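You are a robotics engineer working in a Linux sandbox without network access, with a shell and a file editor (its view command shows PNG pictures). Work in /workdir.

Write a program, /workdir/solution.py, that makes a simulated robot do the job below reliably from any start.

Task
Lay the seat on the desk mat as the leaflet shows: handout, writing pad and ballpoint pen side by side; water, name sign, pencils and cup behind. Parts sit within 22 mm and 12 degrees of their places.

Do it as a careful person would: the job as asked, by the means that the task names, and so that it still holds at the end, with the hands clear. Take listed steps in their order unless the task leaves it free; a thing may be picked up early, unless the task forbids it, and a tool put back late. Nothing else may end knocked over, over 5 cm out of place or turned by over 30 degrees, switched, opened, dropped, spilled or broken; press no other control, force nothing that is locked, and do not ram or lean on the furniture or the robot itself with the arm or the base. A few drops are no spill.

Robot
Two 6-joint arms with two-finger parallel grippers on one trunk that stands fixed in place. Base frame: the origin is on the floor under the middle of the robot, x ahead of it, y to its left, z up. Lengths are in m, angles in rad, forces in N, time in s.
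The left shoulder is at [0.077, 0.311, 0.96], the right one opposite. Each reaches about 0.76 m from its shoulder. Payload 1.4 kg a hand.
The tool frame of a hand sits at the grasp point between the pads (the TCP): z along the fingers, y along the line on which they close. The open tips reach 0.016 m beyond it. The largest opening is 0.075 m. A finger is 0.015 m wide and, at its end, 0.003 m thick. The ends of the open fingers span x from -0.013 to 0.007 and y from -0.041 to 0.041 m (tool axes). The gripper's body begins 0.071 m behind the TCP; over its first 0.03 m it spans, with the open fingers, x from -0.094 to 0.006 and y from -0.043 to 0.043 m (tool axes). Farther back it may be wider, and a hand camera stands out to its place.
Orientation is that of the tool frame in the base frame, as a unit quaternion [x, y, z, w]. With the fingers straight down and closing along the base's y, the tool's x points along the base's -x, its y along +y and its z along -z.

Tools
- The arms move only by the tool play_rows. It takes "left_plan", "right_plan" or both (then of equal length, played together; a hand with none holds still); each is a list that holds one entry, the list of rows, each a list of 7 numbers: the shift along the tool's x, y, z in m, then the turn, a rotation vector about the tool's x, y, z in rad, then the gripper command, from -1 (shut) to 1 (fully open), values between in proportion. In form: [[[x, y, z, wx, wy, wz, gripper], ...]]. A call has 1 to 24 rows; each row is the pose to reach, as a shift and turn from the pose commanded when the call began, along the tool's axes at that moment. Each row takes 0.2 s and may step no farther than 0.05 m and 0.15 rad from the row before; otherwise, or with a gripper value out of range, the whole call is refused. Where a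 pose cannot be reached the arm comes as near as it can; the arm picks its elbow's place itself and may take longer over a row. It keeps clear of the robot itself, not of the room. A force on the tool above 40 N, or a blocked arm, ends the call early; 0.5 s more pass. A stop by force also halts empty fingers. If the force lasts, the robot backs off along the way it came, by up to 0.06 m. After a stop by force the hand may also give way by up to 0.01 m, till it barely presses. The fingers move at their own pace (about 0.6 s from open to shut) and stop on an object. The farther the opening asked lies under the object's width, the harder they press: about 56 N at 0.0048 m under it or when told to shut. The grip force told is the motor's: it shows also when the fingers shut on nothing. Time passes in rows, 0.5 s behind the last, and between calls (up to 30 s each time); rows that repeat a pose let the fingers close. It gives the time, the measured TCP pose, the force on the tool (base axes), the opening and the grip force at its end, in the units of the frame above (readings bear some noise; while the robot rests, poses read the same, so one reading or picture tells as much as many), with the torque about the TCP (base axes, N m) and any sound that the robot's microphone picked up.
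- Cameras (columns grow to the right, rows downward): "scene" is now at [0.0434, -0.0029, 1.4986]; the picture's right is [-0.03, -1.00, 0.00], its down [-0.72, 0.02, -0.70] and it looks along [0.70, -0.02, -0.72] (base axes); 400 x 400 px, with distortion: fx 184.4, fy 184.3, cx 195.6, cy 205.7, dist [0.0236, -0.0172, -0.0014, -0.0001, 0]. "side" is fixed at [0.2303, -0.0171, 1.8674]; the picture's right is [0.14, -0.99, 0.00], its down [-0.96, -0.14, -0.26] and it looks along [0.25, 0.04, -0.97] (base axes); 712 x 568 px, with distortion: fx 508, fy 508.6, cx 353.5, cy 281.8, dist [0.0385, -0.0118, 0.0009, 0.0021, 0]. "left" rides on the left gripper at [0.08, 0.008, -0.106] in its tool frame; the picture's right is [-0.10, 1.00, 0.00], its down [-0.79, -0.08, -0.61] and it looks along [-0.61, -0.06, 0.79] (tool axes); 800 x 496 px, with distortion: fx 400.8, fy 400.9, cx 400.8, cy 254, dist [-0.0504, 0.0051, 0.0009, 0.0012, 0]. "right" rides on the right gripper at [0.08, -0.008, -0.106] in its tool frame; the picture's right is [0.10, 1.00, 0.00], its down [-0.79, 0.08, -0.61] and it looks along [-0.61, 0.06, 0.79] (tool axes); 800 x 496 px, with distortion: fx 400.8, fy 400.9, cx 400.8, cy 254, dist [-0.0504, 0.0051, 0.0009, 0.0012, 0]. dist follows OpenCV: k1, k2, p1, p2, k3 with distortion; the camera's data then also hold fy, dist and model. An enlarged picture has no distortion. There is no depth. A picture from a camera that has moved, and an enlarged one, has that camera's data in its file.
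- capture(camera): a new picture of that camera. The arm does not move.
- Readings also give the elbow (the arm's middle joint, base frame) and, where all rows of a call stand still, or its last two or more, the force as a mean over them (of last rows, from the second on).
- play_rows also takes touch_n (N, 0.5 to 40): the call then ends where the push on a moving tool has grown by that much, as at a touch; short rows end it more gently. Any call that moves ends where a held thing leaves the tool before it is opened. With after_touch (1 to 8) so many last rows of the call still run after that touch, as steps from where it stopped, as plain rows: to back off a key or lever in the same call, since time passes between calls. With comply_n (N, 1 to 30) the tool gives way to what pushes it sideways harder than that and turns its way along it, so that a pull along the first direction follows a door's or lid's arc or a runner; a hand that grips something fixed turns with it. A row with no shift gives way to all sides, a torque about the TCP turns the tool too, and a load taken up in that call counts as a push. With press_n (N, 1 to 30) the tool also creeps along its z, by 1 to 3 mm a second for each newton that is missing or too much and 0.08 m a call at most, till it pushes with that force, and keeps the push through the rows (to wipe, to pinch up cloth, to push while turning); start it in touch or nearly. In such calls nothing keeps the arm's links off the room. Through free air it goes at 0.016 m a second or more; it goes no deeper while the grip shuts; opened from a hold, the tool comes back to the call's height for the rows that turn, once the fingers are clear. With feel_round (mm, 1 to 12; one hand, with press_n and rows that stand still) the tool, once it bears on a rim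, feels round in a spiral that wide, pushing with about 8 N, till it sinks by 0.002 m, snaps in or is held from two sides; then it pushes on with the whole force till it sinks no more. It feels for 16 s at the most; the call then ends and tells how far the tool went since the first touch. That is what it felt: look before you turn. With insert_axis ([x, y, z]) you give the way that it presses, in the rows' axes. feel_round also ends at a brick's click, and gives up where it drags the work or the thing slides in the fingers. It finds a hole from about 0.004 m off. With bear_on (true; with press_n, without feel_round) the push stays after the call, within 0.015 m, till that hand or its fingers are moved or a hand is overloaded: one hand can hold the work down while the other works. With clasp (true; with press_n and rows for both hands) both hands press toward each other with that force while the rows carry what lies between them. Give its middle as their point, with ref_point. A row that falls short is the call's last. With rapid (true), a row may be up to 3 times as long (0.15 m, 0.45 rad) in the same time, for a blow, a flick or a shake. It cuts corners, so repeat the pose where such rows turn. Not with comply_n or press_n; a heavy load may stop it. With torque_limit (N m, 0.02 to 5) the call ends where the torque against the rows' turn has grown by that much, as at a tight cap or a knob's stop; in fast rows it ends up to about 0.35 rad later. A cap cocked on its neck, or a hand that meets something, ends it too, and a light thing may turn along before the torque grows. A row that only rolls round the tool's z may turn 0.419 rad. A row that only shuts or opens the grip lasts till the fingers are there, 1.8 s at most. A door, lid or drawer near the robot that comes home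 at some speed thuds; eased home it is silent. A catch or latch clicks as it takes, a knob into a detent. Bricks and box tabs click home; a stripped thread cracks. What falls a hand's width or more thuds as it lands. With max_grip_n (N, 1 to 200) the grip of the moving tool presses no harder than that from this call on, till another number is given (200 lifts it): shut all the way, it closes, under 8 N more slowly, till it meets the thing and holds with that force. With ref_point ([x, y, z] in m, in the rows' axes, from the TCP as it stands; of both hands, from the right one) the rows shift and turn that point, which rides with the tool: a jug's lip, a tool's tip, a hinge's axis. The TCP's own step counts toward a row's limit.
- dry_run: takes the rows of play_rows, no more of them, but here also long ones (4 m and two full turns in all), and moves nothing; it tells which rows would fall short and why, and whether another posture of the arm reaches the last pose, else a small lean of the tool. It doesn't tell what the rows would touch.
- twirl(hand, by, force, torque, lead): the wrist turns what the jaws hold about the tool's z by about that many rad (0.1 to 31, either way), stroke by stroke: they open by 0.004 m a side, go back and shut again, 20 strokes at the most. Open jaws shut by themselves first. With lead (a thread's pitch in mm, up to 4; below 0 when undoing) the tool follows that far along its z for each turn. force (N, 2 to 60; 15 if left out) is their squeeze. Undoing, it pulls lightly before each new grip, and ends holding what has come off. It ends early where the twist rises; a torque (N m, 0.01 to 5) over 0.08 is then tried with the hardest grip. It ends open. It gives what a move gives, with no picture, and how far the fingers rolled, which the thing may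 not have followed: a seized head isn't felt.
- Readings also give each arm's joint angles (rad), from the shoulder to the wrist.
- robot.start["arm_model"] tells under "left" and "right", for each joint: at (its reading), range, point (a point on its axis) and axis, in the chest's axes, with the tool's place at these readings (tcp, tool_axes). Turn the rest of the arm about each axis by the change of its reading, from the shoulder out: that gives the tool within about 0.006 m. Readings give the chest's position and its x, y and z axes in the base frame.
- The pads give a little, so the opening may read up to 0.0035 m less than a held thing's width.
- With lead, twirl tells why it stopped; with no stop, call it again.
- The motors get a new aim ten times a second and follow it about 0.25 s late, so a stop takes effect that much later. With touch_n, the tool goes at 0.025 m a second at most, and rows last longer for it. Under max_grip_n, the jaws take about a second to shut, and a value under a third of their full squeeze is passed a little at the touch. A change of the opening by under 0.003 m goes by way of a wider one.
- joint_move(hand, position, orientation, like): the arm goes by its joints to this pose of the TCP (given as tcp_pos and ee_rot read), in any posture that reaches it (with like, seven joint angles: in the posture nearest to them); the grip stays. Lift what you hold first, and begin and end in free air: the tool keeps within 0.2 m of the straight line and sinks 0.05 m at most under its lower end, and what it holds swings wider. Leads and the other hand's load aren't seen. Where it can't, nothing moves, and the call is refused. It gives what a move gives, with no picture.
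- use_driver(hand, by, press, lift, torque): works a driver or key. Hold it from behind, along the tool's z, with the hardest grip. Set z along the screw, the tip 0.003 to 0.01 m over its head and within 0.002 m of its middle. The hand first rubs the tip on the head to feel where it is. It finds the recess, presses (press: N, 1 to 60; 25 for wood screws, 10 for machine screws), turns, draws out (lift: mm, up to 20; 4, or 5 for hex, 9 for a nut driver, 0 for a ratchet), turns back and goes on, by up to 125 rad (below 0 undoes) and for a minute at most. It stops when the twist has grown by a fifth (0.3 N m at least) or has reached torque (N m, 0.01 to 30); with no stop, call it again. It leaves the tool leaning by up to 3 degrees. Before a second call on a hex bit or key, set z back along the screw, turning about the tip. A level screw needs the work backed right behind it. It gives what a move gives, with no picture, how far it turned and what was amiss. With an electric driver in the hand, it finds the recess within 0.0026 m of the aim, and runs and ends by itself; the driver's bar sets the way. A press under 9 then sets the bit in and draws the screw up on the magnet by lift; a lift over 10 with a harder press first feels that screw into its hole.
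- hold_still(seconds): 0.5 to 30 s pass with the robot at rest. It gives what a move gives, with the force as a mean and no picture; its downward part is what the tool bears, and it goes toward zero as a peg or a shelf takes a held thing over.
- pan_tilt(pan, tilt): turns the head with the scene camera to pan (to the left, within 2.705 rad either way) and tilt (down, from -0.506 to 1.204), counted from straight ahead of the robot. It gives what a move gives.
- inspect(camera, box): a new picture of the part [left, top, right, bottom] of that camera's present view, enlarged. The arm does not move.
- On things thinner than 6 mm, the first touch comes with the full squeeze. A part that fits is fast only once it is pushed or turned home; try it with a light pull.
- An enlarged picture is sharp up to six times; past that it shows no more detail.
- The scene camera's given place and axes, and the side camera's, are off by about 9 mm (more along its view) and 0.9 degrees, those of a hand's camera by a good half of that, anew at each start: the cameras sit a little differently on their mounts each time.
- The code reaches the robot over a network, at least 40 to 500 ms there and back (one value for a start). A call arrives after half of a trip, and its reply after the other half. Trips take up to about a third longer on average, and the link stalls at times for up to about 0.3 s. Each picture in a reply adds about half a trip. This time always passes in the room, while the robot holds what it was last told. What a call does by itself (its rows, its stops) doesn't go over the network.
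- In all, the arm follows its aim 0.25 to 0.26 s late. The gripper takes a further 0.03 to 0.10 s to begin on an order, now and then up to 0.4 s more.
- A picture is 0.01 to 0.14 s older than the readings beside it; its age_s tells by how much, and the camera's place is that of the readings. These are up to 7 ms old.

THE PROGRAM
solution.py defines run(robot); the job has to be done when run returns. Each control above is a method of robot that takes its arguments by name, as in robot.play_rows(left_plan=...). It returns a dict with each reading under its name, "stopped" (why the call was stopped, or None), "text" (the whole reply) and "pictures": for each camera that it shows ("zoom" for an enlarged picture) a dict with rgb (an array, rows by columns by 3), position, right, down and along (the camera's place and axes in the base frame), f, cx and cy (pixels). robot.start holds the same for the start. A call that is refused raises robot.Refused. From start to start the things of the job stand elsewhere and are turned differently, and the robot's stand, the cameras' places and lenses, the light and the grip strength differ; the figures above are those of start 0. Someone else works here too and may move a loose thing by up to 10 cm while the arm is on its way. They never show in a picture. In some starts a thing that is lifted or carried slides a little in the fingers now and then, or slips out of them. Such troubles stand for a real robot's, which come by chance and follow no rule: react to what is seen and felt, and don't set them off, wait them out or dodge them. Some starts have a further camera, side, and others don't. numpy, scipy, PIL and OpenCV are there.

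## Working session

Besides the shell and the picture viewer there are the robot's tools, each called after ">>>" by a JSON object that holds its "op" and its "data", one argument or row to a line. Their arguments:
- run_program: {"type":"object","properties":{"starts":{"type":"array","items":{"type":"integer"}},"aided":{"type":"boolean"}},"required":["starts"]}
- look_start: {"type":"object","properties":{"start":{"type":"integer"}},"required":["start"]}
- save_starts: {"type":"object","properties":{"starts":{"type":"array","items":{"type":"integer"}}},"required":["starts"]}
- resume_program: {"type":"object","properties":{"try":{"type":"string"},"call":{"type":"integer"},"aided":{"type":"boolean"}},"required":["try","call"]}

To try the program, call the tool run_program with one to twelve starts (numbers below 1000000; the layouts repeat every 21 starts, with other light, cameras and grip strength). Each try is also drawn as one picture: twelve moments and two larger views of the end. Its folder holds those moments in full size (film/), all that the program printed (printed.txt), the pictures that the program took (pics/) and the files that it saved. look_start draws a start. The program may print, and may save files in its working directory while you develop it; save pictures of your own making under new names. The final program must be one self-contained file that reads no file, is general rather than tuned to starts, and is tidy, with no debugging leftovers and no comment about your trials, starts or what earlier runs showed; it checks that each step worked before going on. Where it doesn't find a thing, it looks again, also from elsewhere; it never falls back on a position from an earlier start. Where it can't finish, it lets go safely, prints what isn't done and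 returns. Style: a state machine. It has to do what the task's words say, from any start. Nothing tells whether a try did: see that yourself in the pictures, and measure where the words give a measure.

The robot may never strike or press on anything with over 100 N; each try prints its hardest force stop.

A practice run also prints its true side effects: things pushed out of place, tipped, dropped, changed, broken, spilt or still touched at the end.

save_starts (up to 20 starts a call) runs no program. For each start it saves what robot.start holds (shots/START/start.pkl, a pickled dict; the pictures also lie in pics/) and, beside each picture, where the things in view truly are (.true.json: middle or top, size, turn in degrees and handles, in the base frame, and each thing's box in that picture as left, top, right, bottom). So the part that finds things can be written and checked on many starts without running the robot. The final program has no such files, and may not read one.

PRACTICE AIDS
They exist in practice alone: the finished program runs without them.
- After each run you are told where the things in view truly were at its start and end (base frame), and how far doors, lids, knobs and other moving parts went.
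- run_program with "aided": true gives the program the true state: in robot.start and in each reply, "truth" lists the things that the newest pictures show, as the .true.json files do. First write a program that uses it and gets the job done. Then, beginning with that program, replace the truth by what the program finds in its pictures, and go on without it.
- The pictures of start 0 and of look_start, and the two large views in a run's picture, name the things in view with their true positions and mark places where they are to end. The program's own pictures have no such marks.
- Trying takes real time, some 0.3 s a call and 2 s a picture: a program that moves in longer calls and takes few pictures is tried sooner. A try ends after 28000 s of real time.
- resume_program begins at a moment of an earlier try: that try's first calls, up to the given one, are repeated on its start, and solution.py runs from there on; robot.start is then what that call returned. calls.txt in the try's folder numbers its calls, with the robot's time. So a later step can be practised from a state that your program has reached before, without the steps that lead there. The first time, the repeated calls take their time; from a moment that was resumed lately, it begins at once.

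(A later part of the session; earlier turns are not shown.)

```bash
cd /workdir && cat src/40_arm.py src/50_eyes.py
```

```text
# ---------------------------------------------------------------- the arms

class Setback(Exception):
    """A step did not work; the job goes on with a fresh look."""


SHOULDER, UPPER_ARM, FOREARM, WRIST, HAND, ELBOW_BEND = 0.02, 0.264, 0.2522, 0.0739, (0.044, 0, 0.1664), 0.2401
JOINT_LOW = np.array([-2.0, -1.2, ELBOW_BEND + 0.27, -1.536, 0.035, -2.059])
JOINT_HIGH = np.array([1.7, 2.059, 2.85, 1.536, 3.107, 2.059])
JOINT_LEVERS = np.array([0.5, 0.45, 0.4, 0.3, 0.3, 0.3])
REST = np.array([-1.25, -0.1, 1.75, 1.2, np.pi / 2, 0])
WORK_POSTURE = np.array([0, 0.7, 1.4, 0.5, np.pi / 2, 0])
WIDEST = 75 * MM
ROW_SHIFT, ROW_TURN, ROWS_PER_CALL = 0.045, 0.135, 24


def link_poses(side, q):
    """Shoulder, elbow, wrist and tool in the frame of the arm's foot."""
    q = np.moveaxis(q, -1, 0)
    shoulder = turn("z", -side * q[0]) @ pose((SHOULDER, 0, 0)) @ turn("y", q[1])
    elbow = shoulder @ pose(UPPER_ARM * UP) @ turn("y", q[2] - ELBOW_BEND)
    wrist = elbow @ pose(FOREARM * UP) @ turn("y", q[3] + ELBOW_BEND)
    tool = wrist @ pose(WRIST * UP) @ turn("x", side * (np.pi / 2 - q[4])) @ turn("z", -side * q[5]) @ pose(HAND)
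    return shoulder, elbow, wrist, tool


def joint_angles(side, tool):
    """The inverse of link_poses, elbow up; a pose out of reach gives a straight elbow."""
    centre = carry(tool, -np.array(HAND))
    heading = np.arctan2(centre[..., 1], centre[..., 0])
    R = turn("z", -heading) @ tool
    pitch = np.arctan2(R[..., 0, 2], R[..., 2, 2]) % (2 * np.pi)
    out = norm(centre[..., :2]) - SHOULDER - WRIST * np.sin(pitch)
    up = centre[..., 2] - WRIST * np.cos(pitch)
    elbow = np.arccos(np.clip((out ** 2 + up ** 2 - UPPER_ARM ** 2 - FOREARM ** 2) / (2 * UPPER_ARM * FOREARM), -1, 1))
    lean = np.arctan2(out, up) - np.arctan2(FOREARM * np.sin(elbow), UPPER_ARM + FOREARM * np.cos(elbow))
    return np.stack([-side * heading, lean, elbow + ELBOW_BEND, pitch - lean - elbow - ELBOW_BEND,
                     np.pi / 2 + side * np.arcsin(np.clip(R[..., 1, 2], -1, 1)),
                     -side * np.arctan2(R[..., 1, 0], R[..., 1, 1])], -1)


def weight_levers(side, q):
    """How far the hand sinks for each joint's turn, which is what makes that joint sag."""
    height = carry(link_poses(side, q[..., None, :] + 1e-4 * np.eye(7, 6))[3], (-0.044, 0, -0.1))[..., 2]
    return (height[..., 6:] - height[..., :6]) / 1e-4


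def joint_room(q):
    return np.minimum(q - JOINT_LOW, JOINT_HIGH - q).min(-1)


def fingers(gap, *sections):
    """Both fingers between sections (z, x of the slanted edge, thickness at the straight edge)."""
    corners = np.array([corner for z, x, thick in sections
                        for corner in ((6.5, 0, z), (6.5, thick, z), (x, 0, z), (x, 2.7, z))]) * MM
    return [Solid((corners + [0, gap / 2, 0]) * [1, side, 1], "black") for side in (-1, 1)]


FINGER_SECTIONS = [(16, -4.8, 2.7), (-8, -24.4, 7), (-38, -65, 22), (-54, -94, 24)]
HAND_BODY = [box((-94, 6), (-43, 43), (-75, -54)), box((-74, -14), (-30, 30), (-195, -75)),
             box((-14, 70), (-12, 12), (-114, -98)), box((65, 95), (-20, 20), (-122, -92))]
FINGER_BALLS = np.array([(4.5, 1.4, 14, 2.3), (-3, 1.4, 14, 2.3), (3, 2, 6, 3.5), (-9, 2, 6, 3.5), (2, 3, -5, 5),
                         (-17, 2, -5, 5), (0, 5, -18, 8), (-31, 3, -19, 7), (-3, 9, -33, 12), (-25, 6, -33, 10),
                         (-50, 4, -35, 9), (-5, 11, -48, 14), (-35, 8, -48, 12), (-78, 0, -49, 10)]) * MM
PALM_BALLS = np.array([(x, y, -66, 15) for x in (-82, -57, -31, -6) for y in (-31, 0, 31)]
                      + [(-44, 0, z, 33) for z in (-100, -133, -166)]
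                      + [(x, 0, -106, 12) for x in (5, 30, 55)] + [(80, y, -107, 19) for y in (-8, 8)]) * MM
WRIST_BALLS = np.array([(0, -18, 0, 42), (0, 18, 0, 42), (-15, 0, 40, 42), (-52, 0, 74, 36), (10, 0, 74, 36)]) * MM
LINK_BALLS = np.array([(0, 0, z, 48) for z in (60, 125, 190, 255)]) * MM


def hand_balls(gap):
    """Rows of x, y, z and radius that fill the hand, in the tool frame."""
    return np.vstack([(FINGER_BALLS + [0, gap / 2, 0, 0]) * [1, side, 1, 1] for side in (-1, 1)] + [PALM_BALLS])


def hand_solids(gap):
    return [solid for k in range(3) for solid in fingers(gap, *FINGER_SECTIONS[k:k + 2])] + HAND_BODY


class Arm:
    """One arm. Joint angles are those it reads; poses are true ones in the world."""

    def __init__(self, robot, name):
        self.robot, self.name = robot, name
        self.side = 1 if name == "left" else -1
        self.foot_on_robot = self.foot = pose((0.06, 0.3 * self.side, 0.96))
        self.offset, self.sag = np.zeros(6), np.zeros(6)
        self.opening = WIDEST
        self.read(robot.start)
        self.mount = inv(self.tool) @ stated_camera(robot.start["pictures"][name])
        self.table_colour = TABLE_GREY

    def read(self, reply):
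        self.q = np.delete(reply[f"{self.name}_joint angles"], 2)
        self.gap = reply[f"{self.name}_finger_gap"]
        self.force = np.array(reply[f"{self.name}_contact_force"])

    def misreading(self, q):
        return self.offset + self.sag * weight_levers(self.side, q)

    def tool_at(self, q):
        return self.foot @ link_poses(self.side, q + self.misreading(q))[3]

    @property
    def tool(self):
        return self.tool_at(self.q)

    def solve_roughly(self, tools):
        return joint_angles(self.side, inv(self.foot) @ tools) - self.misreading(WORK_POSTURE)

    def solve(self, tools):
        return joint_angles(self.side, inv(self.foot) @ tools) - self.misreading(self.solve_roughly(tools))

    def balls(self, q, in_hand):
        """Centres and radii of balls that fill the arm at these joint angles, with those given in the tool frame."""
        groups = (LINK_BALLS[1:], LINK_BALLS[:-1], WRIST_BALLS, in_hand)
        frames = link_poses(self.side, q + self.misreading(WORK_POSTURE))
        centres = [carry(self.foot @ frame, group[:, :3]) for frame, group in zip(frames, groups)]
        return np.concatenate(centres, -2), np.concatenate([group[:, 3] for group in groups])

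    def solids(self):
        """The hand, then the wrist and the two links, as they stand."""
        shoulder, elbow, wrist, tool = (self.foot @ T for T in link_poses(self.side, self.q + self.misreading(self.q)))
        link = box((-40, 40), (-40, 40), (-35, 290))
        return ([solid.at(tool, MM) for solid in hand_solids(self.gap)]
                + [box((-80, 35), (-45, 45), (-35, 105)).at(wrist), link.at(elbow), link.at(shoulder)])

    def play(self, path, **options):
        """Run through joint angles, one row each. Rows count from the pose that is read, which takes out the sag."""
        for first in range(0, len(path), ROWS_PER_CALL):
            tools = link_poses(self.side, np.vstack([self.q, path[first:first + ROWS_PER_CALL]]))[3]
            rows = np.c_[to_twist(inv(tools[0]) @ tools[1:]), np.full(len(tools) - 1, 2 * self.opening / WIDEST - 1)]
            try:
                reply = self.robot.play_rows(**{f"{self.name}_plan": [rows.tolist()]}, **options)
            except self.robot.Refused as refusal:
                raise Setback(f"a move of the {self.name} arm was refused: {refusal}") from refusal
            self.read(reply)
            if reply["stopped"]:
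                raise Setback(f"the {self.name} arm was stopped: {reply['stopped']}")

    def follow(self, waypoints, pace=1.0, **options):
        """Move through joint angles at this share of the top speed, easing in and out."""
        corners = np.vstack([self.q, waypoints])
        fine = np.vstack([np.linspace(a, b, 40, endpoint=False) for a, b in zip(corners, corners[1:])] + [corners[-1]])
        tools = link_poses(self.side, fine)[3]
        shift, angle = apart(tools[:-1], tools[1:])
        rows = np.max([shift / ROW_SHIFT, angle / ROW_TURN, np.abs(np.diff(fine, axis=0)).max(1) / 0.2], 0) / pace
        count = int(rows.sum()) + 3
        speed = np.minimum(1, np.minimum(np.arange(count) + 1, count - np.arange(count)) / 3)
        marks = np.cumsum(speed) / speed.sum() * rows.sum()
        self.play(np.stack([np.interp(marks, np.r_[0, np.cumsum(rows)], joint) for joint in fine.T], 1), **options)

    def move(self, *tools, pace=0.4, **options):
        """Move the tool in straight lines through the poses."""
        corners = [self.tool, *tools]
        path = self.solve(np.vstack([between(a, b, np.arange(1, 7) / 6) for a, b in zip(corners, corners[1:])]))
        if np.abs(np.diff(np.vstack([self.q, path]), axis=0)).max() > 0.7:
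            raise Setback(f"the {self.name} arm cannot go straight there")
        self.follow(np.clip(path, JOINT_LOW - [0, 0, 0.1, 0, 0, 0], JOINT_HIGH), pace, **options)

    def settle(self, tool, within=0.8 * MM):
        """Work off the error that the joints' friction leaves."""
        for _ in range(3):
            shift, angle = apart(self.tool, tool)
            if shift < within and angle < 12 * within:
                break
            self.play([self.solve(tool)])

    def open(self, opening):
        self.opening = min(opening, WIDEST)
        self.play([self.q] * 2)

    def shut(self, force):
        self.opening = 0.0
        for _ in range(5):
            before = self.gap
            self.play([self.q] * 2, max_grip_n=force)
            if abs(self.gap - before) < MM:
                break
# ---------------------------------------------------------------- the cameras

WORK_AREA = np.array([(-0.21, -0.68, 0.0), (0.25, 0.44, 0.14)])
TILE = 66


def fingertip_shape():
    shape = Shape(fingers(WIDEST, *FINGER_SECTIONS[:2]), spacing=0.8 * MM, creases=False)
    outer = shape.edge[:, 2] > (FINGER_SECTIONS[1][0] + 0.5) * MM
    for name in ("edge", "tangent", "face_a", "face_b", "sharp", "edge_colour"):
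        setattr(shape, name, getattr(shape, name)[outer])
    return shape


def whitener(information, shift, angle):
    """The matrix that turns a fit's pose error into standard deviations, which are at least those given."""
    spread = np.linalg.inv(information + np.eye(6)) + np.diag(np.repeat([shift, angle], 3) ** 2)
    return np.linalg.cholesky(np.linalg.inv(spread)).T


class Eyes:
    """Takes pictures and gives them as views of the world."""

    def __init__(self, robot, arms):
        self.robot, self.arms = robot, arms
        self.stand = self.overview = self.table_colour = None

    def capture(self, camera):
        return self.robot.capture(camera=camera)["pictures"][camera]

    def enlarge(self, camera, corner, size):
        frame = [int(value) for value in (*corner, *(corner + size))]
        return self.robot.inspect(camera=camera, box=frame)["pictures"]["zoom"]

    def find_mat(self, pan, tilt):
        """Turn the head, and fix the world frame and the scene camera on the mat."""
        self.robot.pan_tilt(pan=pan, tilt=tilt)
        self.robot.hold_still(seconds=0.5)
        picture = self.capture("scene")
        view = View(picture, stated_camera(picture))
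        mat = pose((0.5, 0, 0.75))
        for step, counts in ((0.02, (10, 15, 2, 2)), (0.005, (5, 5, 4, 3))):
            shifts = grid(*[np.arange(-count, count + 1) for count in counts]) * step * [1, 1, 2, 5]
            mat = likeliest_mat(view, mat @ pose(shifts[:, :3]) @ turn("z", shifts[:, 3]), 0.8 * step)
        camera = inv(mat) @ view.camera
        self.table_colour = table_colour(picture, camera)
        self.overview = View(picture, camera, self.table_colour)
        close = self.scene_view(mat_border(30 * MM))
        locate_camera(close, [], 3 * DEG)
        fit = locate_camera(close, [], 0)
        self.overview.camera = close.camera
        mat = view.camera @ inv(close.camera)
        self.stand = inv(pose(mat[:3, 3]) @ turn("z", yaw_of(mat)))
        for arm in self.arms:
            arm.foot = self.stand @ arm.foot_on_robot
        return fit.edges > 0.6 and fit.seen > 0.7

    def scene_view(self, points=None):
        """An enlarged view from the head that holds the points, or the whole work area."""
        if points is None:
            points = grid(*[np.linspace(low, high, count) for low, high, count in zip(*WORK_AREA, (9, 20, 2))])
        pixels = np.clip(self.overview.project(points), 0, self.overview.size - 1)
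        low, high = pixels.min(0), pixels.max(0)
        origin = (low + high - ((high - low) // TILE + 1) * TILE) / 2
        corners = np.clip(origin + np.unique((pixels - origin) // TILE, axis=0) * TILE, 0, self.overview.size - TILE - 2)
        picture = stitch([self.enlarge("scene", corner, TILE + 2) for corner in corners])
        return View(picture, self.overview.camera, self.table_colour, [s for arm in self.arms for s in arm.solids()])

    def hand_view(self, arm, about=None):
        """The view of a hand's camera, enlarged twice about a point if one is given."""
        arm.read(self.robot.hold_still(seconds=0.5))
        blockers = arm.solids()[:6] + [s for other in self.arms if other is not arm for s in other.solids()]
        if about is None:
            picture = self.capture(arm.name)
        else:
            lens = View(self.robot.start["pictures"][arm.name], arm.tool @ arm.mount)
            picture = self.enlarge(arm.name, np.clip(lens.project(about) - lens.size / 4, 0, lens.size / 2), lens.size / 2)
        return View(picture, arm.tool @ arm.mount, arm.table_colour, blockers)


class Calibration:
    """How an arm and its camera truly stand, from pictures of its fingertips and of the mat."""

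    SPREAD = np.repeat([0.015, 0.006, 0.035, 0.035, 0.02, 0.02, 0.01, 0.01], 3)

    def __init__(self, arm):
        self.arm, self.foot, self.mount = arm, arm.foot, arm.mount
        self.mount_weight, self.sightings = np.eye(6) / 0.006, []

    def sight_fingertips(self, picture):
        view = View(picture, self.mount, self.arm.table_colour)
        fit = fit_shape(fingertip_shape(), np.eye(4), [view], [], view.camera, [0.018] * 3 + [0] * 3, [0.006] * 6)
        if fit.edges > 0.8:
            self.mount = inv(fit.pose) @ view.camera
            self.mount_weight = whitener(fit.information + np.eye(6) / 0.008 ** 2, 1e-4, 1e-4)
            self.update()
        return fit.edges > 0.8

    def sight_mat(self, picture, others):
        arm, known = self.arm, len(self.sightings)
        view = View(picture, arm.tool @ arm.mount, arm.table_colour, arm.solids()[:6])
        locate_camera(view, others, (9 if known < 3 else 4) * DEG)
        fit = locate_camera(view, others, 0)
        if fit.edges > 0.85 and fit.seen > 0.3:
            arm.table_colour = (known * arm.table_colour + table_colour(picture, view.camera)) / (known + 1)
            self.sightings.append((arm.q, view.camera, whitener(fit.information, 0.5 * MM, 0.001)))
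            self.update()

    def misses(self, scaled):
        arm = self.arm
        foot, arm.offset, arm.sag, mount = (scaled * self.SPREAD).reshape(4, 6)
        arm.foot, arm.mount = self.foot @ from_twist(foot), self.mount @ from_twist(mount)
        return np.array([self.mount_weight @ mount] + [weight @ to_twist(inv(camera) @ arm.tool_at(q) @ arm.mount)
                                                       for q, camera, weight in self.sightings])

    def update(self):
        """Fit the arm's model to the sightings, and tell how many of them agree with it."""
        scaled = np.zeros(len(self.SPREAD))
        for loss in ("soft_l1", "cauchy"):
            scaled = least_squares(lambda x: np.r_[x, self.misses(x).ravel()], scaled, loss=loss, f_scale=2.5,
                                   max_nfev=12).x
        return np.sum(norm(self.misses(scaled)[1:]) < 7)
```

```bash
cd /workdir && cat src/60_things.py
```

```text
# ---------------------------------------------------------------- the things of the job

UPRIGHT, LYING, FLAT = np.eye(4), turn("y", 90 * DEG), turn("x", 90 * DEG)
HALF_TURNS, ANY_TURN = np.array([0, np.pi]), np.arange(0, 360, 15) * DEG
MAT_TOP = 3


def at(x, y, z=MAT_TOP, yaw=0):
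    return pose(np.array([x, y, z]) * MM) @ turn("z", yaw * DEG)


def grip(x, low, heading, tilt):
    """The tool, tilted from straight down toward the heading, with its tips at x and their lowest corner at low."""
    tool = turn("z", heading * DEG) @ turn("y", np.pi - tilt * DEG)
    tips = carry(tool, np.array([(6.5, 0, 16), (-4.8, 0, 16), (0, 0, 8)]) * MM)
    return pose((x * MM - tips[2, 0], -tips[2, 1], low * MM - tips[:2, 2].min())) @ tool


@dataclass(eq=False)
class Grips:
    """Ways to hold a thing: tool poses in its frame, their costs, the opening to come with and the width to meet."""
    tools: np.ndarray
    costs: np.ndarray
    opening: float
    width: tuple


def grips(choices, opening, width):
    tools, costs = zip(*choices)
    return Grips(np.array(tools), np.array(costs), opening * MM, np.array(width) * MM)


@dataclass(eq=False)
class Berth:
    """A slot, hole or rest on a host, and the play (a twist) that a thing has in it."""
    host: "Thing"
    local: np.ndarray
    play: tuple
    depth: float

    @property
    def pose(self):
        return self.host.pose @ self.local


@dataclass(eq=False)
class Thing:
    name: str
    shape: Shape
    place: np.ndarray = None        # where it belongs on the mat ...
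    seats: tuple = ()               # ... or the berths that it belongs in
    stock: tuple = ()
    grips: tuple = ()
    squeeze: float = 25.0
    attitudes: tuple = (UPRIGHT,)
    spins: np.ndarray = (0.0,)      # turns about its own z that leave it the same
    yaws: np.ndarray = tuple(ANY_TURN)
    pose: np.ndarray = None
    berth: Berth = None
    attempts: int = 0

    @property
    def middle(self):
        return carry(self.pose, self.shape.middle)

    @property
    def is_sheet(self):
        return self.shape in (HANDOUT, PAD)

    @property
    def final_pose(self):
        return self.seats[0].host.place @ self.seats[0].local if self.seats else self.place

    def misplacement(self):
        """How far the thing is from its place on the mat, and by how much it is turned."""
        shift = norm((self.middle - carry(self.place, self.shape.middle))[:2])
        if len(self.spins) > 2 or self.attitudes[0] is LYING:
            return shift, np.arccos(np.clip(self.pose[:3, 2] @ self.place[:3, 2], -1, 1))
        return shift, apart(self.pose, self.place @ turn("z", np.array(self.spins)))[1].min()

    def solids(self, T=None):
        T = self.pose if T is None else T
        return [] if T is None else [solid.at(T) for solid in self.shape.solids]

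    def standing(self, attitude):
        """The attitude, with the thing's middle over the origin and its underside at height zero."""
        middle = carry(attitude, self.shape.middle) * (attitude is not UPRIGHT)
        return pose((-middle[0], -middle[1], -carry(attitude, self.shape.corners)[:, 2].min())) @ attitude


def things_of_the_job():
    """The two supports, and the parts in the leaflet's order."""
    tilts, fine = range(-20, 61, 5), np.arange(0, 360, 5) * DEG
    board = Thing("serving board", BOARD, yaws=np.arange(-30, 31, 5) * DEG)
    sorter = Thing("paper sorter", SORTER, yaws=board.yaws)

    def sheet(name, shape, y):
        half = shape.middle[2] / MM
        slot = Berth(sorter, at(0, SORTER_SLOTS[name], 82) @ inv(FLAT) @ pose(-shape.middle),
                     (0.03, 0, 0.005, 0.08, 0, 0), 0.04)
        edge = [(at(x, -68, half) @ FLAT @ turn("y", np.pi - tilt * DEG), abs(x) / 60 + abs(tilt) / 60)
                for x in range(-80, 21, 20) for tilt in range(-20, 51, 10)]
        return Thing(name, shape, at(-40, y), stock=(slot,), grips=(grips(edge, 26, (0.4, 8)),), squeeze=35.0)

    def rod(stations, low, leans, cost):
        return [(inv(LYING) @ grip(z, low, heading, tilt), cost(z, heading, tilt))
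                for z in stations for heading, tilt in leans]

    both_ways = list(itertools.product((0, 180), range(-20, 56, 5)))
    pen = Thing("pen", PEN, at(-40, -175, MAT_TOP + 5.8) @ LYING @ pose(-PEN.middle), attitudes=(LYING,), yaws=fine,
                stock=(Berth(board, at(80, 41, 19.5) @ LYING @ pose(-PEN.middle), (0, 0.005, 0.012, 0.05, 0, 0), 0.01),),
                grips=(grips(rod((45, 55, 65, 75), -4.5, both_ways, lambda z, _, tilt: abs(z - 68) / 40 + abs(tilt) / 60),
                             26, (7, 13)),), squeeze=15.0)
    foot = Thing("sign foot", FOOT, at(120, 55, yaw=90), spins=HALF_TURNS, yaws=ANY_TURN[:12],
                 grips=(grips([(grip(x, 5, 0, tilt), abs(x) / 60 + abs(tilt) / 100)
                               for x in range(-45, 46, 15) for tilt in tilts], 54, (31, 38)),))
    plate = Thing("name plate", PLATE, spins=HALF_TURNS, attitudes=(FLAT,), squeeze=35.0,
                  seats=(Berth(foot, at(0, 0, 8), (0.03, 0.002, 0, 0.15, 0, 0), 0.014),),
                  stock=(Berth(sorter, at(0, SORTER_SLOTS["plate"], 8), (0.03, 0.004, 0, 0.12, 0, 0), 0.04),),
                  grips=(grips([(grip(x, 54, 0, tilt), abs(x) / 80 + abs(tilt) / 100)
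                                for x in range(-66, 67, 22) for tilt in range(-30, 61, 10)], 26, (0.4, 5)),))
    bottle = Thing("bottle", BOTTLE, at(120, 177), spins=ANY_TURN, attitudes=(UPRIGHT, LYING), squeeze=30.0,
                   grips=(grips([(grip(0, 118, 0, tilt), abs(tilt - 30) / 100) for tilt in range(0, 91, 10)], 56, (26, 33)),
                          grips([(at(0, 0, z) @ turn("y", np.pi - tilt * DEG), 0.3)
                                 for z in (62, 86) for tilt in range(50, 141, 5)], 72, (44, 53))))
    block = Thing("pencil block", BLOCK, at(120, -70, yaw=90), spins=HALF_TURNS, yaws=ANY_TURN[:12],
                  grips=tuple(grips([(grip(0, low, heading, tilt), abs(tilt) / 100 + (low - 10) / 15 + heading / 300)
                                     for low in (10, 18) for tilt in tilts], width + 19, (width - 5, width + 2))
                              for heading, width in ((0, 30), (90, 56))))
    lean = (0, 0, 0, 0.14, 0.14, 0)
    stand = tuple(Berth(sorter, at(x, y, 8), lean, 0.04) for x, y in SORTER_HOLES)
    holes = tuple(Berth(block, at(x, 0, 4), lean, 0.03) for x in (-14, 14))
    shaft = grips([(at(0, 0, z) @ turn("y", np.pi - tilt * DEG) @ at(0, 0, -7), abs(z - 80) / 60 + abs(tilt - 55) / 60)
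                   for z in (65, 80, 95, 110) for tilt in range(20, 81, 5)], 22, (3.5, 9))
    fallen = grips(rod((75, 95, 115), -2.5, both_ways, lambda z, _, tilt: 1 + abs(z - 80) / 60), 22, (3.5, 9))
    pencils = [Thing(name, PENCIL, seats=holes, stock=stand, grips=(shaft, fallen), spins=ANY_TURN, attitudes=(LYING,),
                     yaws=fine) for name in ("first pencil", "second pencil")]
    holder = Thing("cup holder", HOLDER, at(117, -150, yaw=-90), squeeze=15.0,
                   grips=(grips([(grip(0, 21, heading, tilt), abs(tilt) / 100) for heading in range(0, 360, 15)
                                 for tilt in tilts if abs(heading % 180 - 90) > 40], 75, (60, 68)),))
    cup = Thing("cup", CUP, seats=(Berth(holder, at(0, 0, 3), (0.005, 0.005, 0.005, 0, 0, 0), 0.033),),
                spins=ANY_TURN, squeeze=7.0, attitudes=(UPRIGHT, turn("y", 82 * DEG)),
                grips=(grips([(grip(0, 61, 0, tilt), abs(tilt - 20) / 100) for tilt in range(0, 76, 5)], 75, (58, 71)),))
    return [board, sorter], [sheet("handout", HANDOUT, 112), sheet("pad", PAD, -62), pen, foot, plate, bottle, block,
                             *pencils, holder, cup]


class World:
    """Where everything is, as last seen."""

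    FOUND = 0.55

    def __init__(self):
        self.supports, self.parts = things_of_the_job()
        self.things = self.supports + self.parts
        self.bare_spots = np.zeros((0, 3))

    def solids(self, *without):
        """The bulk of all other things; one that has not been seen may still be in its stock."""
        solids = []
        for thing in (thing for thing in self.things if thing not in without):
            presumed = [berth.pose for berth in thing.stock if berth.host.pose is not None and len(thing.stock) == 1]
            solids += [solid for T in (presumed if thing.pose is None else [thing.pose]) for solid in thing.solids(T)]
        return solids

    def floors(self, without=None):
        """The flat solids that things may stand on."""
        flat = [thing for thing in self.things if thing.shape.radius > 0.1 and thing.berth is None]
        return MAT.solids + [solid for thing in flat if thing is not without for solid in thing.solids()[:1]]

    def heights(self, points, without=None):
        height = np.zeros(points.shape[:-1])
        for floor in self.floors(without):
            inside = floor.distance(points * [1, 1, 0] + floor.corners.mean(0) * UP) < 0
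            height[inside] = np.maximum(height[inside], floor.high[2])
        return height

    def rested(self, thing, T):
        """The pose in which the thing comes to rest from T: in the nearest attitude, and tilted if it is on an edge."""
        attitude = min(thing.attitudes, key=lambda R: abs(R[2, 2] - T[2, 2]))
        axis = int(abs(attitude[2, 0]) > 0.5) * 2
        level = turn("z", yaw_of(T, axis) - yaw_of(attitude, axis)) @ thing.standing(attitude)
        centre = (carry(T, thing.shape.middle) - carry(level, thing.shape.middle)) * [1, 1, 0]
        if thing in self.supports:
            return pose(centre) @ level
        if thing.is_sheet:
            return pose(centre + MAT_TOP * MM * UP) @ level
        under = carry(level, thing.shape.edge)
        under = under[under[:, 2] < MM]
        slopes = grid(*[np.linspace(-0.2, 0.2, 41)] * 2)
        needed = (self.heights(under + centre) - slopes @ under[:, :2].T).max(1)
        best = np.argmin(needed + 0.003 * norm(slopes))
        return from_twist([*centre[:2], needed[best], slopes[best, 1], -slopes[best, 0], 0]) @ level

    def fit(self, thing, views, T, berth):
        """Fit the thing near T, either in a berth or resting freely."""
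        shape, others = thing.shape, self.solids(thing)
        others += [solid for part in self.parts if part.pose is None for slot in part.stock if slot.host is thing
                   for solid in part.solids(T @ slot.local)]
        if berth:
            play = np.array(berth.play)
            return fit_shape(shape, T, views, others, T, play, play + np.repeat([0.3 * MM, 0.003], 3))
        is_round, reach = len(thing.spins) > 2 and T[2, 2] > 0.7, 0.008 + 0.08 * shape.radius
        search = np.array([reach, reach, 0, 0, 0, 0 if is_round else min(1.5 * reach / shape.radius, 0.5)])
        sigma = np.array([0.01, 0.01, 0.1 * MM, 0.3 * MM / shape.radius, 0.3 * MM / shape.radius, search[5] + 1e-4])
        for scale in (1, 0.3):
            T = self.rested(thing, T)
            frame = pose(T[:3, 3] if T[2, 2] > 0.7 else carry(T, shape.middle))
            fit = fit_shape(shape, T, views, others, frame, scale * search, sigma)
            T = fit.pose
        if T[2, 2] > 0.7 and shape.radius < 0.1 and fit.edges < 0.92:
            tipping = np.array([0.004, 0.004, 0, 0.15, min(0.15, 0.008 / shape.corners[:, 0].max()), 0])
            tipped = fit_shape(shape, T, views, others, T @ pose(1.6 * shape.middle * UP), tipping, sigma + tipping)
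            if tipped.quality > fit.quality + 0.04:
                return tipped
        return fit

    def is_another(self, thing, T):
        """Whether what would be the thing at T is part of something else."""
        spots = carry(T, thing.shape.spot)[::3, None]
        return np.mean(clearance(spots, 0, self.solids(thing, *self.supports)) < 2 * MM) > 0.65

    def find(self, thing, view, area=WORK_AREA):
        """Look for the thing where it was, in its berths, and then all over the area."""
        def best_of(guesses):
            fits = [(self.fit(thing, [view], T, berth), berth) for T, berth in guesses]
            fits = [(fit, berth) for fit, berth in fits if not self.is_another(thing, fit.pose)]
            return max(fits, key=lambda pair: pair[0].quality * (1.15 if pair[1] else 1), default=(Fit(None), None))

        def anywhere():
            alike = self.solids(thing, *[other for other in self.things if other.shape.key != thing.shape.key])
            for attitude in thing.attitudes:
                yaws = np.array(thing.yaws[:1] if len(thing.spins) > 2 and attitude is UPRIGHT else thing.yaws)
                start = raised(thing.standing(attitude), 2 * MM)
                yield from ((T, None) for T in likely_poses(thing.shape, start, yaws, view, alike, area))

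        taken = [other.berth for other in self.parts if other is not thing]
        berths = [(b.pose, b) for b in thing.seats + thing.stock if b.host.pose is not None and b not in taken]
        last = [] if thing.pose is None else [(thing.pose, thing.berth)]
        best, best_berth = Fit(None), None
        for guesses in (last, berths, anywhere()) if thing.berth else (last + berths, anywhere()):
            fit, berth = best_of(guesses)
            if fit.quality > best.quality + 0.05:
                best, best_berth = fit, berth
            if best.quality > 0.66:
                break
        if best.quality > self.FOUND:
            thing.pose, thing.berth = best.pose, best_berth
            if thing.is_sheet and not best_berth:
                thing.pose = self.rested(thing, best.pose)
        return best

    def survey(self, view):
        """Bring all things up to date from the view, and return those that it does not show."""
        spots = grid(np.arange(-0.14, 0.04, 0.03), np.arange(-0.6, -0.24, 0.03), [0])
        colours = view.sample(view.project(spots[:, None] + grid(*[np.linspace(-0.035, 0.035, 8)] * 2, [0])))
        self.bare_spots = spots[np.ptp(colours, axis=1).max(1) < 0.45]
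        hosts_first = sorted(self.things, key=lambda thing: (thing in self.parts, bool(thing.seats), -thing.shape.radius))
        unsure = [thing for thing in hosts_first if self.find(thing, view).quality < 0.75]
        return [thing for thing in unsure if self.find(thing, view).quality <= self.FOUND]
```

```bash
cd /workdir && cat src/70_planner.py; cat dev/lib.py dev/p1.py
```

```text
# ---------------------------------------------------------------- planning

TABLE = box((-215, 700), (-1200, 440), (-60, 0))
# The arms keep out of the room behind the mat, where the leaflet leans, and beyond the table's end.
KEEP_OUT = [Solid(np.array([(x, y, z) for y in (-130, 340) for x, z in ((208, 0), (290, 300), (600, 0), (600, 300))]) * MM),
            box((330, 700), (-1200, -130), (0, 130)), box((20, 600), (455, 900), (-300, 270))]
ROBOT_BODY = [box((-200, 145), (-400, 400), (700, 895)), box((-60, 70), (-55, 55), (895, 1600))]
FINGER_COUNT = 2 * len(FINGER_BALLS)
LAY_ANGLE, SHED_ANGLE = 25 * DEG, 42 * DEG
MOVE_COST, BLOCKER_COST = 4.0, 7.0


class Kind(Enum):
    HERE = auto()
    PLACE = auto()
    ASIDE = auto()
    AIR = auto()


@dataclass(eq=False)
class Stop:
    """A pose at which a thing may be taken or let go."""
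    kind: Kind
    pose: np.ndarray
    cost: float = 0.0
    berth: Berth = None

    @property
    def lift(self):
        return 0.02 + (self.berth.depth if self.berth else 0.01)


@dataclass(eq=False)
class Move:
    """One arm takes a thing from start to end; hold is the tool's pose in the thing's frame."""
    thing: Thing
    arm: Arm
    grips: Grips
    hold: np.ndarray
    start: Stop
    end: Stop
    blockers: list

    @property
    def release(self):
        return min(self.grips.width[1] + 7 * MM, WIDEST)


def hovering(tools, distance=0.05):
    return pose(distance * unit(0.6 * UP - tools[..., :3, 2])) @ tools


def tipped_up(sheet_pose, angle):
    """A flat sheet's pose once its right edge is lifted."""
    edge = pose((0, HANDOUT.corners[:, 1].max(), 0))
    return sheet_pose @ edge @ turn("x", -angle) @ inv(edge)


def shedding(sheet_pose, tools):
    """The poses in which the open hand lowers a tipped-up sheet's edge on one finger and draws that finger out."""
    flat = tipped_up(sheet_pose, -LAY_ANGLE)
    steep = turn("x", LAY_ANGLE - SHED_ANGLE) @ inv(flat) @ tools
    tip = carry(steep, FINGER_BALLS[:2, :3] * [1, -1, 1] - [0, WIDEST / 2, 0])
    shift = np.stack([np.zeros(tip.shape[:-2]), HANDOUT.corners[:, 1].min() - tip[..., 1].max(-1),
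                      6 * MM - tip[..., 2].min(-1)], -1)
    return [flat @ pose(shift + [0, under, 0]) @ steep for under in (10 * MM, -14 * MM)]


def reach_cost(q):
    room = joint_room(q)
    return np.where(room > 0.03, 20 * np.maximum(0.33 - room, 0) ** 2 + 0.1 * norm(q[..., 4:] - REST[4:]), np.inf)


def closeness_cost(gap, wanted=0.014):
    return np.where(gap > 0.5 * MM, 2.5 * np.maximum(1 - gap / wanted, 0) ** 2, np.inf)


class Planner:
    """Chooses grips, stops and routes that the arms can reach without touching anything."""

    def __init__(self, world, arms, stand):
        self.world, self.arms, self.stand = world, arms, stand
        self.room = [TABLE, *MAT.solids, *KEEP_OUT, *(solid.at(stand) for solid in ROBOT_BODY)]
        self.random = np.random.default_rng(0)

    def obstacles(self, arm, *without):
        return self.room + self.world.solids(*without) + [s for a in self.arms if a is not arm for s in a.solids()]

    def pose_costs(self, arm, tools, opening, solids):
        """What it costs to have the tool at each pose; fingers may come as near to the floor as they like."""
        q = arm.solve_roughly(tools)
        cost = reach_cost(q)
        live = np.isfinite(cost)
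        centres, radii = arm.balls(q[live], hand_balls(opening))
        is_finger = np.zeros(len(radii))
        is_finger[-FINGER_COUNT - len(PALM_BALLS):-len(PALM_BALLS)] = 1
        floors = [solid for solid in solids if solid.high[2] < 0.0105]
        if live.any():
            gap = np.minimum(clearance(centres, radii, [solid for solid in solids if solid not in floors]),
                             clearance(centres, radii - 0.02 * is_finger, floors))
            cost[live] += closeness_cost(np.where(clearance(centres, radii, floors) > 0, gap, 0))
        return cost

    # ---- where a thing may go

    def places(self, thing):
        if thing.seats:
            taken = [other.berth for other in self.world.parts if other is not thing]
            return [Stop(Kind.PLACE, seat.pose, 0.0, seat) for seat in thing.seats
                    if seat not in taken and seat.host.pose is not None]
        if thing.shape is FOOT:
            return self.foot_places(thing)
        offsets = grid([0, -5, -9, -13], [0, -5, 5], [0] if len(thing.spins) > 2 or thing.is_sheet else [0, -4, 4])
        poses = [pose(thing.place[:3, 3]) @ at(x, y, 0, yaw) @ pose(rotation=thing.place[:3, :3]) for x, y, yaw in offsets]
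        return [Stop(Kind.PLACE, tipped_up(T, LAY_ANGLE) if thing.is_sheet else T, norm(offset / [8, 8, 4]) ** 2)
                for T, offset in zip(poses, offsets)]

    def foot_places(self, foot):
        """Where the plate can be put in. That may ask for a turned foot, which is pushed square afterwards."""
        plate = next(part for part in self.world.parts if part.seats and part.seats[0].host is foot)
        offsets = grid([0, -6, -12, 6, 11], [0, 7], np.arange(-12, 25, 3))
        stops = [Stop(Kind.PLACE, at(x - 55 * abs(np.sin(yaw * DEG)), y, 0) @ foot.place @ turn("z", yaw * DEG),
                      (x / 9) ** 2 + (y / 8) ** 2 + abs(yaw) / 6 + 2 * (abs(yaw) > 4)) for x, y, yaw in offsets]
        if plate.berth in plate.stock:
            way = [Stop(Kind.HERE, plate.pose), *self.meeting_points(plate),
                   *(Stop(Kind.PLACE, stop.pose @ plate.seats[0].local) for stop in stops)]
            search = WaySearch(self, plate, way, list(itertools.product(self.arms, plate.grips)), [])
            for index in range(1, len(way) - len(stops)):
                search.check(index)
            arrival = np.min([layer[0] for layer in search.layers()], 0)[-len(stops):]
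            stops = [replace(stop, cost=stop.cost + min(cost, 60)) for stop, cost in zip(stops, arrival)]
        return stops

    def meeting_points(self, thing):
        """Where the plate, which cannot be set down on its way, may pass from one hand to the other."""
        points = grid([0.36, 0.43], [-0.04, 0.04], [0], [70, 90, 110]) if thing.shape is PLATE else []
        return [Stop(Kind.AIR, pose(carry(self.stand, point[:3]) * [1, 1, 0] + 0.15 * UP) @ turn("z", point[3] * DEG))
                for point in points]

    def free_spots(self, thing, earlier, keep_clear):
        """Level spots on which the thing is out of the way, if it can be also of the parts to be laid before it."""
        if thing.is_sheet or thing.shape is PLATE:
            return []
        board = self.world.supports[0]
        points = [grid(np.arange(-0.135, 0.14, 0.027), np.arange(-0.18, 0.19, 0.03), [0]), self.world.bare_spots]
        if board.pose is not None:
            points.append(carry(board.pose, grid(np.arange(-0.12, 0.13, 0.02), [-0.03, -0.015, 0, 0.02], [0])))
        poses = []
        for attitude in thing.attitudes:
            if attitude is UPRIGHT or thing.pose[2, 2] < 0.5:
                yaws = np.zeros(1) if attitude is UPRIGHT and len(thing.spins) > 2 else ANY_TURN[:len(thing.yaws)]
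                poses.append((pose(np.vstack(points))[:, None] @ turn("z", yaws) @ thing.standing(attitude)).reshape(-1, 4, 4))
        poses = np.vstack(poses)
        poses = poses[self.random.permutation(len(poses))[:4000]]
        cloud = carry(poses, thing.shape.cloud)
        heights = self.world.heights(cloud + 7 * MM * unit(cloud - cloud.mean(1, keepdims=True)))
        gap = clearance(cloud, 0, [solid for solid in self.world.solids(thing) if solid.high[2] > 0.0105], 0.06)
        cost = closeness_cost(gap - 0.014, 0.046) + 0.3 * self.random.random(len(poses))
        cost += 12 * cloud[..., 2].max(1) * (heights[:, 0] > 0)
        for part in earlier:
            cost += 5 * np.clip(1.3 - clearance(cloud, 0, part.solids(part.final_pose), 0.04) / 0.03, 0, 1)
        usable = (np.ptp(heights, axis=1) < MM) & (clearance(cloud, 0, keep_clear) > 0.02) & np.isfinite(cost)
        usable &= norm((poses[:, :2, 3] - thing.final_pose[:2, 3])) > 0.045
        order = np.argsort(np.where(usable, cost, np.inf))[:usable.sum()]
        order = np.r_[order[:150], order[150::len(order) // 250 + 1]]
        return [Stop(Kind.ASIDE, raised(poses[k], heights[k, 0]), cost[k]) for k in order]

    def plan(self, thing, loose, earlier=(), keep_clear=(), held=None):
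        """The first move on the best way to the thing's place, or None. With keep_clear, that move sets it aside."""
        here = Stop(Kind.HERE, thing.pose, berth=thing.berth)
        places = [] if keep_clear and thing.seats else self.places(thing)
        hands = [held] if held else list(itertools.product(self.arms, thing.grips))
        if not keep_clear:
            cost, move = WaySearch(self, thing, [here, *places], hands, loose, in_hand=bool(held)).best()
            if move and cost - BLOCKER_COST * len(move.blockers) - min(stop.cost for stop in places) < 2.4 * MOVE_COST:
                return move
        stops = [here, *places, *self.meeting_points(thing), *self.free_spots(thing, earlier, keep_clear)]
        return WaySearch(self, thing, stops, hands, loose, bool(held), bool(keep_clear)).best()[1]

    # ---- how an arm gets there

    def route(self, arm, goal, in_hand, solids):
        """Joint angles to pass through, the last being the goal."""
        def gaps(q):
            return clearance(*arm.balls(q, in_hand), solids)

        def free(q):
            from_ends = norm((q[:, None] - ends) * JOINT_LEVERS)
            return gaps(q) >= np.minimum(margin, (end_gaps - 2 * MM + 0.08 * from_ends).min(1))

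        ends = np.array([arm.q, goal])
        end_gaps = gaps(ends)
        above = arm.solve_roughly(raised(arm.tool_at(ends), np.array([[0.03], [0.07], [0.12], [0.18]]))).reshape(-1, 6)
        for margin, count in ((0.022, 60), (0.012, 160)):
            shares = np.clip(self.random.uniform(-0.3, 1.3, (count, 1)), 0, 1)
            noise = self.random.normal([0, -0.4, 0.1, 0, 0, 0], 0.3, (count, 6)) * self.random.uniform(0.2, 1.6, (count, 1))
            nodes = np.clip(np.vstack([above, REST, arm.q + shares * (goal - arm.q) + noise]), JOINT_LOW + 0.05, JOINT_HIGH - 0.05)
            nodes = np.vstack([ends, nodes[free(nodes)]])
            lengths = norm((nodes[:, None] - nodes) * JOINT_LEVERS) + 0.03
            checked = np.zeros(lengths.shape, bool)
            for _ in range(500):
                before, way = dijkstra(lengths, indices=0, return_predecessors=True)[1], [1]
                if before[1] < 0:
                    break
                while way[0]:
                    way.insert(0, before[way[0]])
                for a, b in zip(way, way[1:]):
                    if not checked[a, b] and not free(np.linspace(nodes[a], nodes[b], int(lengths[a, b] / 0.008))).all():
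                        lengths[a, b] = lengths[b, a] = np.inf
                        break
                    checked[a, b] = True
                else:
                    return nodes[way[1:]]
        raise Setback(f"no clear way for the {arm.name} arm")

    def viewpoints(self, arm, target, distances, lowest, off_centre):
        """Joint angles in free air from which the hand's camera looks at the target, and the camera's places."""
        count = 4000
        tools = (pose(target) @ turn("z", self.random.uniform(-2.2, 2.2, count))
                 @ turn("y", np.pi - self.random.uniform(0.1, 1.15, count))
                 @ pose(-np.outer(self.random.uniform(*distances, count), UP)) @ turn("z", self.random.uniform(-0.8, 0.8, count))
                 @ turn("y", np.arccos(arm.mount[2, 2]) - off_centre) @ pose(-arm.mount[:3, 3]))
        q = arm.solve_roughly(tools)
        q = q[(joint_room(q) > 0.12) & (q[:, 1] > -0.6)]
        centres, radii = arm.balls(q, hand_balls(WIDEST))
        q = q[(clearance(centres, radii, self.obstacles(arm), 0.05) > 0.04) & ((centres[..., 2] - radii).min(1) > lowest)]
        return q, carry(arm.tool_at(q), arm.mount[:3, 3])


class WaySearch:
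    """The cheapest chain of up to three moves from the first stop to a place.

    Each stop is at first judged by reach alone; it is checked for collisions once a best chain passes through it.
    """

    def __init__(self, planner, thing, stops, hands, loose, in_hand=False, aside=False):
        self.planner, self.thing, self.stops, self.hands, self.in_hand, self.aside = planner, thing, stops, hands, in_hand, aside
        self.loose = [other for other in loose if other is not thing]
        self.spins = turn("z", np.array(thing.spins))[:, None]
        self.columns = [(arm, grips, k) for arm, grips in hands for k in range(len(grips.costs))]
        self.is_place = np.array([stop.kind is Kind.PLACE for stop in stops])
        self.checked = {}
        poses = np.array([stop.pose for stop in stops])
        self.table = np.hstack([self.reach(arm, grips, poses) for arm, grips in hands])
        if in_hand:
            self.table[0], self.checked[0] = 0, (np.zeros(1, int), np.zeros((1, len(self.loose)), bool))

    def level_jaws(self, poses, holds):
        """Round things are taken with the jaws about level."""
        slant = np.abs(np.tensordot(poses[..., 2, :3], holds[..., :3, 1], (-1, -1)))
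        return slant < (0.22 if len(self.spins) > 2 else 2)

    def reach(self, arm, grips, poses):
        holds = self.spins @ grips.tools
        cost = np.full((len(poses), *holds.shape[:2]), np.inf)
        stop, spin, k = np.nonzero(self.level_jaws(poses, holds))
        cost[stop, spin, k] = reach_cost(arm.solve_roughly(poses[stop] @ holds[spin, k]))
        return cost.min(1)

    def stations(self, stop, grips, tools):
        """The poses and openings through which the hand goes at a stop."""
        lifted = raised(tools, stop.lift), grips.width[1]
        if stop.kind is Kind.PLACE and self.thing.is_sheet:
            return [lifted] + [(T, WIDEST) for T in (tools, *shedding(stop.pose, tools))]
        opening = min(grips.width[1] + 7 * MM, WIDEST) if stop.kind is Kind.PLACE else grips.opening
        return [lifted] + [(hovering(tools, distance), opening) for distance in (0, 0.02, 0.05)]

    def judge(self, stop, arm, grips):
        """The cost of each spin and grip at the stop, and the loose things that would have to go first."""
        planner, holds = self.planner, self.spins @ grips.tools
        tools = stop.pose @ holds
        live = self.level_jaws(stop.pose, holds) & np.isfinite(reach_cost(arm.solve_roughly(tools)))
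        live &= clearance(carry(holds, PALM_BALLS[:, :3]), PALM_BALLS[:, 3], self.thing.shape.solids) > 0
        costs, blocked = np.full(live.shape, np.inf), np.zeros((*live.shape, len(self.loose)), bool)
        if not live.any():
            return costs, blocked
        fixed = planner.obstacles(arm, self.thing, *self.loose)
        cost, gaps = 0, np.full((live.sum(), len(self.loose)), 0.03)
        for station, opening in self.stations(stop, grips, tools[live]):
            cost = np.maximum(cost, planner.pose_costs(arm, station, opening, fixed))
            centres, radii = arm.balls(arm.solve_roughly(station), hand_balls(opening))
            for gap, other in zip(gaps.T, self.loose):
                np.minimum(gap, clearance(centres, radii, other.solids()), out=gap)
            if stop.kind is Kind.AIR:
                own_side = (arm.side * carry(inv(stop.pose), centres)[..., 0] - radii).min(1)
                cost = np.where(own_side > 2 * MM, cost, np.inf)
        if stop.kind is Kind.PLACE:
            flat = tipped_up(stop.pose, -LAY_ANGLE) if self.thing.is_sheet else stop.pose
            outline = carry(flat, self.thing.shape.edge)
            for other in planner.world.parts:
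                if other in self.loose:
                    gap = gaps[:, self.loose.index(other)]
                    np.minimum(gap, clearance(outline, 4 * MM, other.solids()), out=gap)
                elif other is not self.thing and not stop.berth:
                    cost = cost + closeness_cost(clearance(outline, MM, other.solids()), 0.008)
        blocked[live] = gaps < 2 * MM
        costs[live] = cost + np.where(gaps < 2 * MM, BLOCKER_COST, closeness_cost(gaps)).sum(1)
        return costs, blocked

    def check(self, index):
        costs, blocked = (np.concatenate(parts, 1) for parts in zip(*(self.judge(self.stops[index], *hand) for hand in self.hands)))
        spins, columns = costs.argmin(0), np.arange(costs.shape[1])
        self.table[index], self.checked[index] = costs[spins, columns], (spins, blocked[spins, columns])

    def layers(self):
        """For one, two and three moves: the cost of getting to each stop, the last grip, and where it was taken."""
        grip_costs = np.concatenate([grips.costs for _, grips in self.hands]) + MOVE_COST
        stop_costs = np.array([stop.cost for stop in self.stops])
        so_far, layers = np.where(np.arange(len(self.stops)) == 0, 0, np.inf), []
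        for moves in range(1 if self.in_hand else 3):
            taking = so_far[:, None] + self.table
            leaving = taking.min(0) + grip_costs + self.table
            arrival = np.where(self.is_place & self.aside & (moves == 0), np.inf, leaving.min(1) + stop_costs)
            arrival[0] = np.inf
            layers.append((arrival, leaving.argmin(1), taking.argmin(0)))
            so_far = np.where(self.is_place, np.inf, arrival)
        return layers

    def best(self):
        """The cost of the best chain and its first move."""
        unfinished = np.where(self.is_place, 0, 100 if self.aside or self.in_hand else np.inf)
        while True:
            layers = self.layers()
            totals = np.array([layer[0] + unfinished for layer in layers])
            if not np.isfinite(totals.min()):
                return np.inf, None
            last, index = np.unravel_index(totals.argmin(), totals.shape)
            way = [index]
            for _, columns, starts in layers[last::-1]:
                column = columns[way[0]]
                way.insert(0, starts[column])
            unchecked = [index for index in way if index not in self.checked]
            if not unchecked:
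                return totals.min(), self.first_move(way[1], column)
            for index in unchecked:
                self.check(index)

    def first_move(self, index, column):
        arm, grips, k = self.columns[column]
        (taken, in_way), (left, on_spot) = ((self.spins[self.checked[i][0][column], 0], self.checked[i][1][column])
                                            for i in (0, index))
        end = replace(self.stops[index], pose=self.stops[index].pose @ left @ inv(taken))
        return Move(self.thing, arm, grips, taken @ grips.tools[k], self.stops[0], end,
                    list(itertools.compress(self.loose, in_way | on_spot)))
import glob,json,pickle,sys,time,os
for _f in sorted(glob.glob('/workdir/src/*.py')): exec(compile(open(_f).read(),_f,'exec'))
np.set_printoptions(suppress=True,linewidth=200,precision=2)
def load(f):
    p=json.load(open(f[:-4]+'.json')); p={k:np.array(v) if isinstance(v,list) else v for k,v in p.items()}; p['rgb']=cv2.imread(f)[...,::-1].copy(); return p
def show(view,items,size=400,pad=25):
    O=[Outline(s,T,view,o) for s,T,o in items]; U=np.vstack([o.pixels for o in O]+[view.project(carry(T,s.middle))[None] for s,T,o in items])
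    c=(U.min(0)+U.max(0))/2; k=size/((U.max(0)-U.min(0)).max()+2*pad)
    im=np.nan_to_num(np.exp(view.image)*162-12); im=(np.clip(im/255,0,1)**.7*255).astype('u1')[...,::-1]
    im=cv2.warpAffine(im,np.c_[k*np.eye(2),size/2-k*c],(size,size),flags=cv2.INTER_CUBIC)
    for o in O:
        for u,r in zip(o.pixels,o.rim): cv2.circle(im,tuple((((u-c)*k+size/2)*16).astype(int)),14,(0,255,0) if r else (0,255,255),-1,cv2.LINE_AA,4)
    return im
def sheet(ims,f='pics/a.png',n=4):
    ims=list(ims)+[ims[0]*0]*(-len(ims)%n); cv2.imwrite('/workdir/'+f,np.vstack([np.hstack(ims[i:i+n]) for i in range(0,len(ims),n)]))
def truth(s):
    T={}
    for t in json.load(open(f'/workdir/shots/{s%21}/pics/000_scene.true.json'))['things']:
        n=t['name'].split()[-1]; n={'booklet':'handout','handout':'paper'}.get(n,n); T[n+'2' if n in T else n]=t
    b=T['sorter']['centre']; m=np.array([round((b[0]+.052)/.05)*.05+.005,round((b[1]+.315)/.05)*.05+.025,.75])
    return T,m
from t8 import *
class R: pass
def setup(s):
    r=R(); r.start=pickle.load(open(f'shots/{s}/start.pkl','rb')); Tr,m=truth(s); arms=[Arm(r,h) for h in('left','right')]; W=World()
    for a in arms: a.foot=pose(-m)@a.foot_on_robot; a.q=REST.copy()
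    for t in W.things:
        n=NM.get(t.name,t.name); T=nominal(n,Tr,m)[1]
        if t.stock: t.berth=t.stock[n=='pencil2']; t.pose=t.berth.pose
        else: t.pose=W.rested(t,T)
    W.bare_spots=grid(np.arange(-0.14, 0.04, 0.03), np.arange(-0.6, -0.48, 0.03), [0])
    return W,arms,Planner(W,arms,pose(-m)),m
def desc(T): return f'h{np.degrees(np.arctan2(-T[0,1],T[1,1])):.0f}t{np.degrees(np.arccos(-T[2,2])):.0f}'
if __name__=='__main__':
  for s in map(int,sys.argv[1:]):
    W,arms,P,m=setup(s); todo=list(W.parts); out=f'== {s} {m[:2]} '; t0=time.time()
    for it in range(30):
        if not todo: break
        t=todo[0]; loose=[p for p in todo if not p.berth]; mv=P.plan(t,loose); keep=[]
        while mv and mv.blockers:
            loose=[p for p in loose if p is not mv.thing]
            keep+=mv.thing.solids(mv.end.pose)+mv.thing.solids(mv.thing.final_pose)+[x.at(hovering(st.pose@mv.hold,d)) for st in (mv.start,mv.end) for d in (0,.05) for x in hand_solids(WIDEST)]
            t=mv.blockers[0]; mv=P.plan(t,loose,todo[:todo.index(t)],keep)
        n=NM.get(t.name,t.name)
        if not mv:
            out+=f'**{n} FAIL** '; t.pose=t.final_pose; t.berth=t.seats[0] if t.seats else None; todo.remove(t); continue
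        a=mv.arm; A,B=mv.start.pose@mv.hold,mv.end.pose@mv.hold
        try:
            k=len(P.route(a,a.solve(hovering(A)),hand_balls(mv.grips.opening),P.obstacles(a))); a.q=a.solve(raised(A,mv.start.lift))
            k=len(P.route(a,a.solve(raised(B,mv.end.lift)),np.vstack([hand_balls(mv.grips.width[1]),np.c_[carry(inv(mv.hold),t.shape.cloud),np.zeros(len(t.shape.cloud))]]),P.obstacles(a,t)))
        except Setback: k='NOROUTE'
        a.q=REST.copy(); t.pose,t.berth=mv.end.pose,mv.end.berth
        if t.is_sheet: t.pose=tipped_up(t.pose,-LAY_ANGLE)
        w=((t.pose[:2,3]-(t.place[:2,3] if mv.end.kind is Kind.PLACE and not t.seats else 0))*1e3).round().astype(int)
        out+=f'{n}:{a.name[0].upper()} {desc(A)}>{desc(B)}'+('' if mv.end.kind is Kind.PLACE else ' '+mv.end.kind.name)+(f' {w[0]},{w[1]}' if w.any() and not t.berth else '')+(f' y{np.degrees(t.misplacement()[1]):.0f}' if n=='foot' else '')+(f' {k}' if k=='NOROUTE' else '')+' | '
        if mv.end.kind is Kind.PLACE: todo.remove(t)
    print(out,round(time.time()-t0),'s')
```

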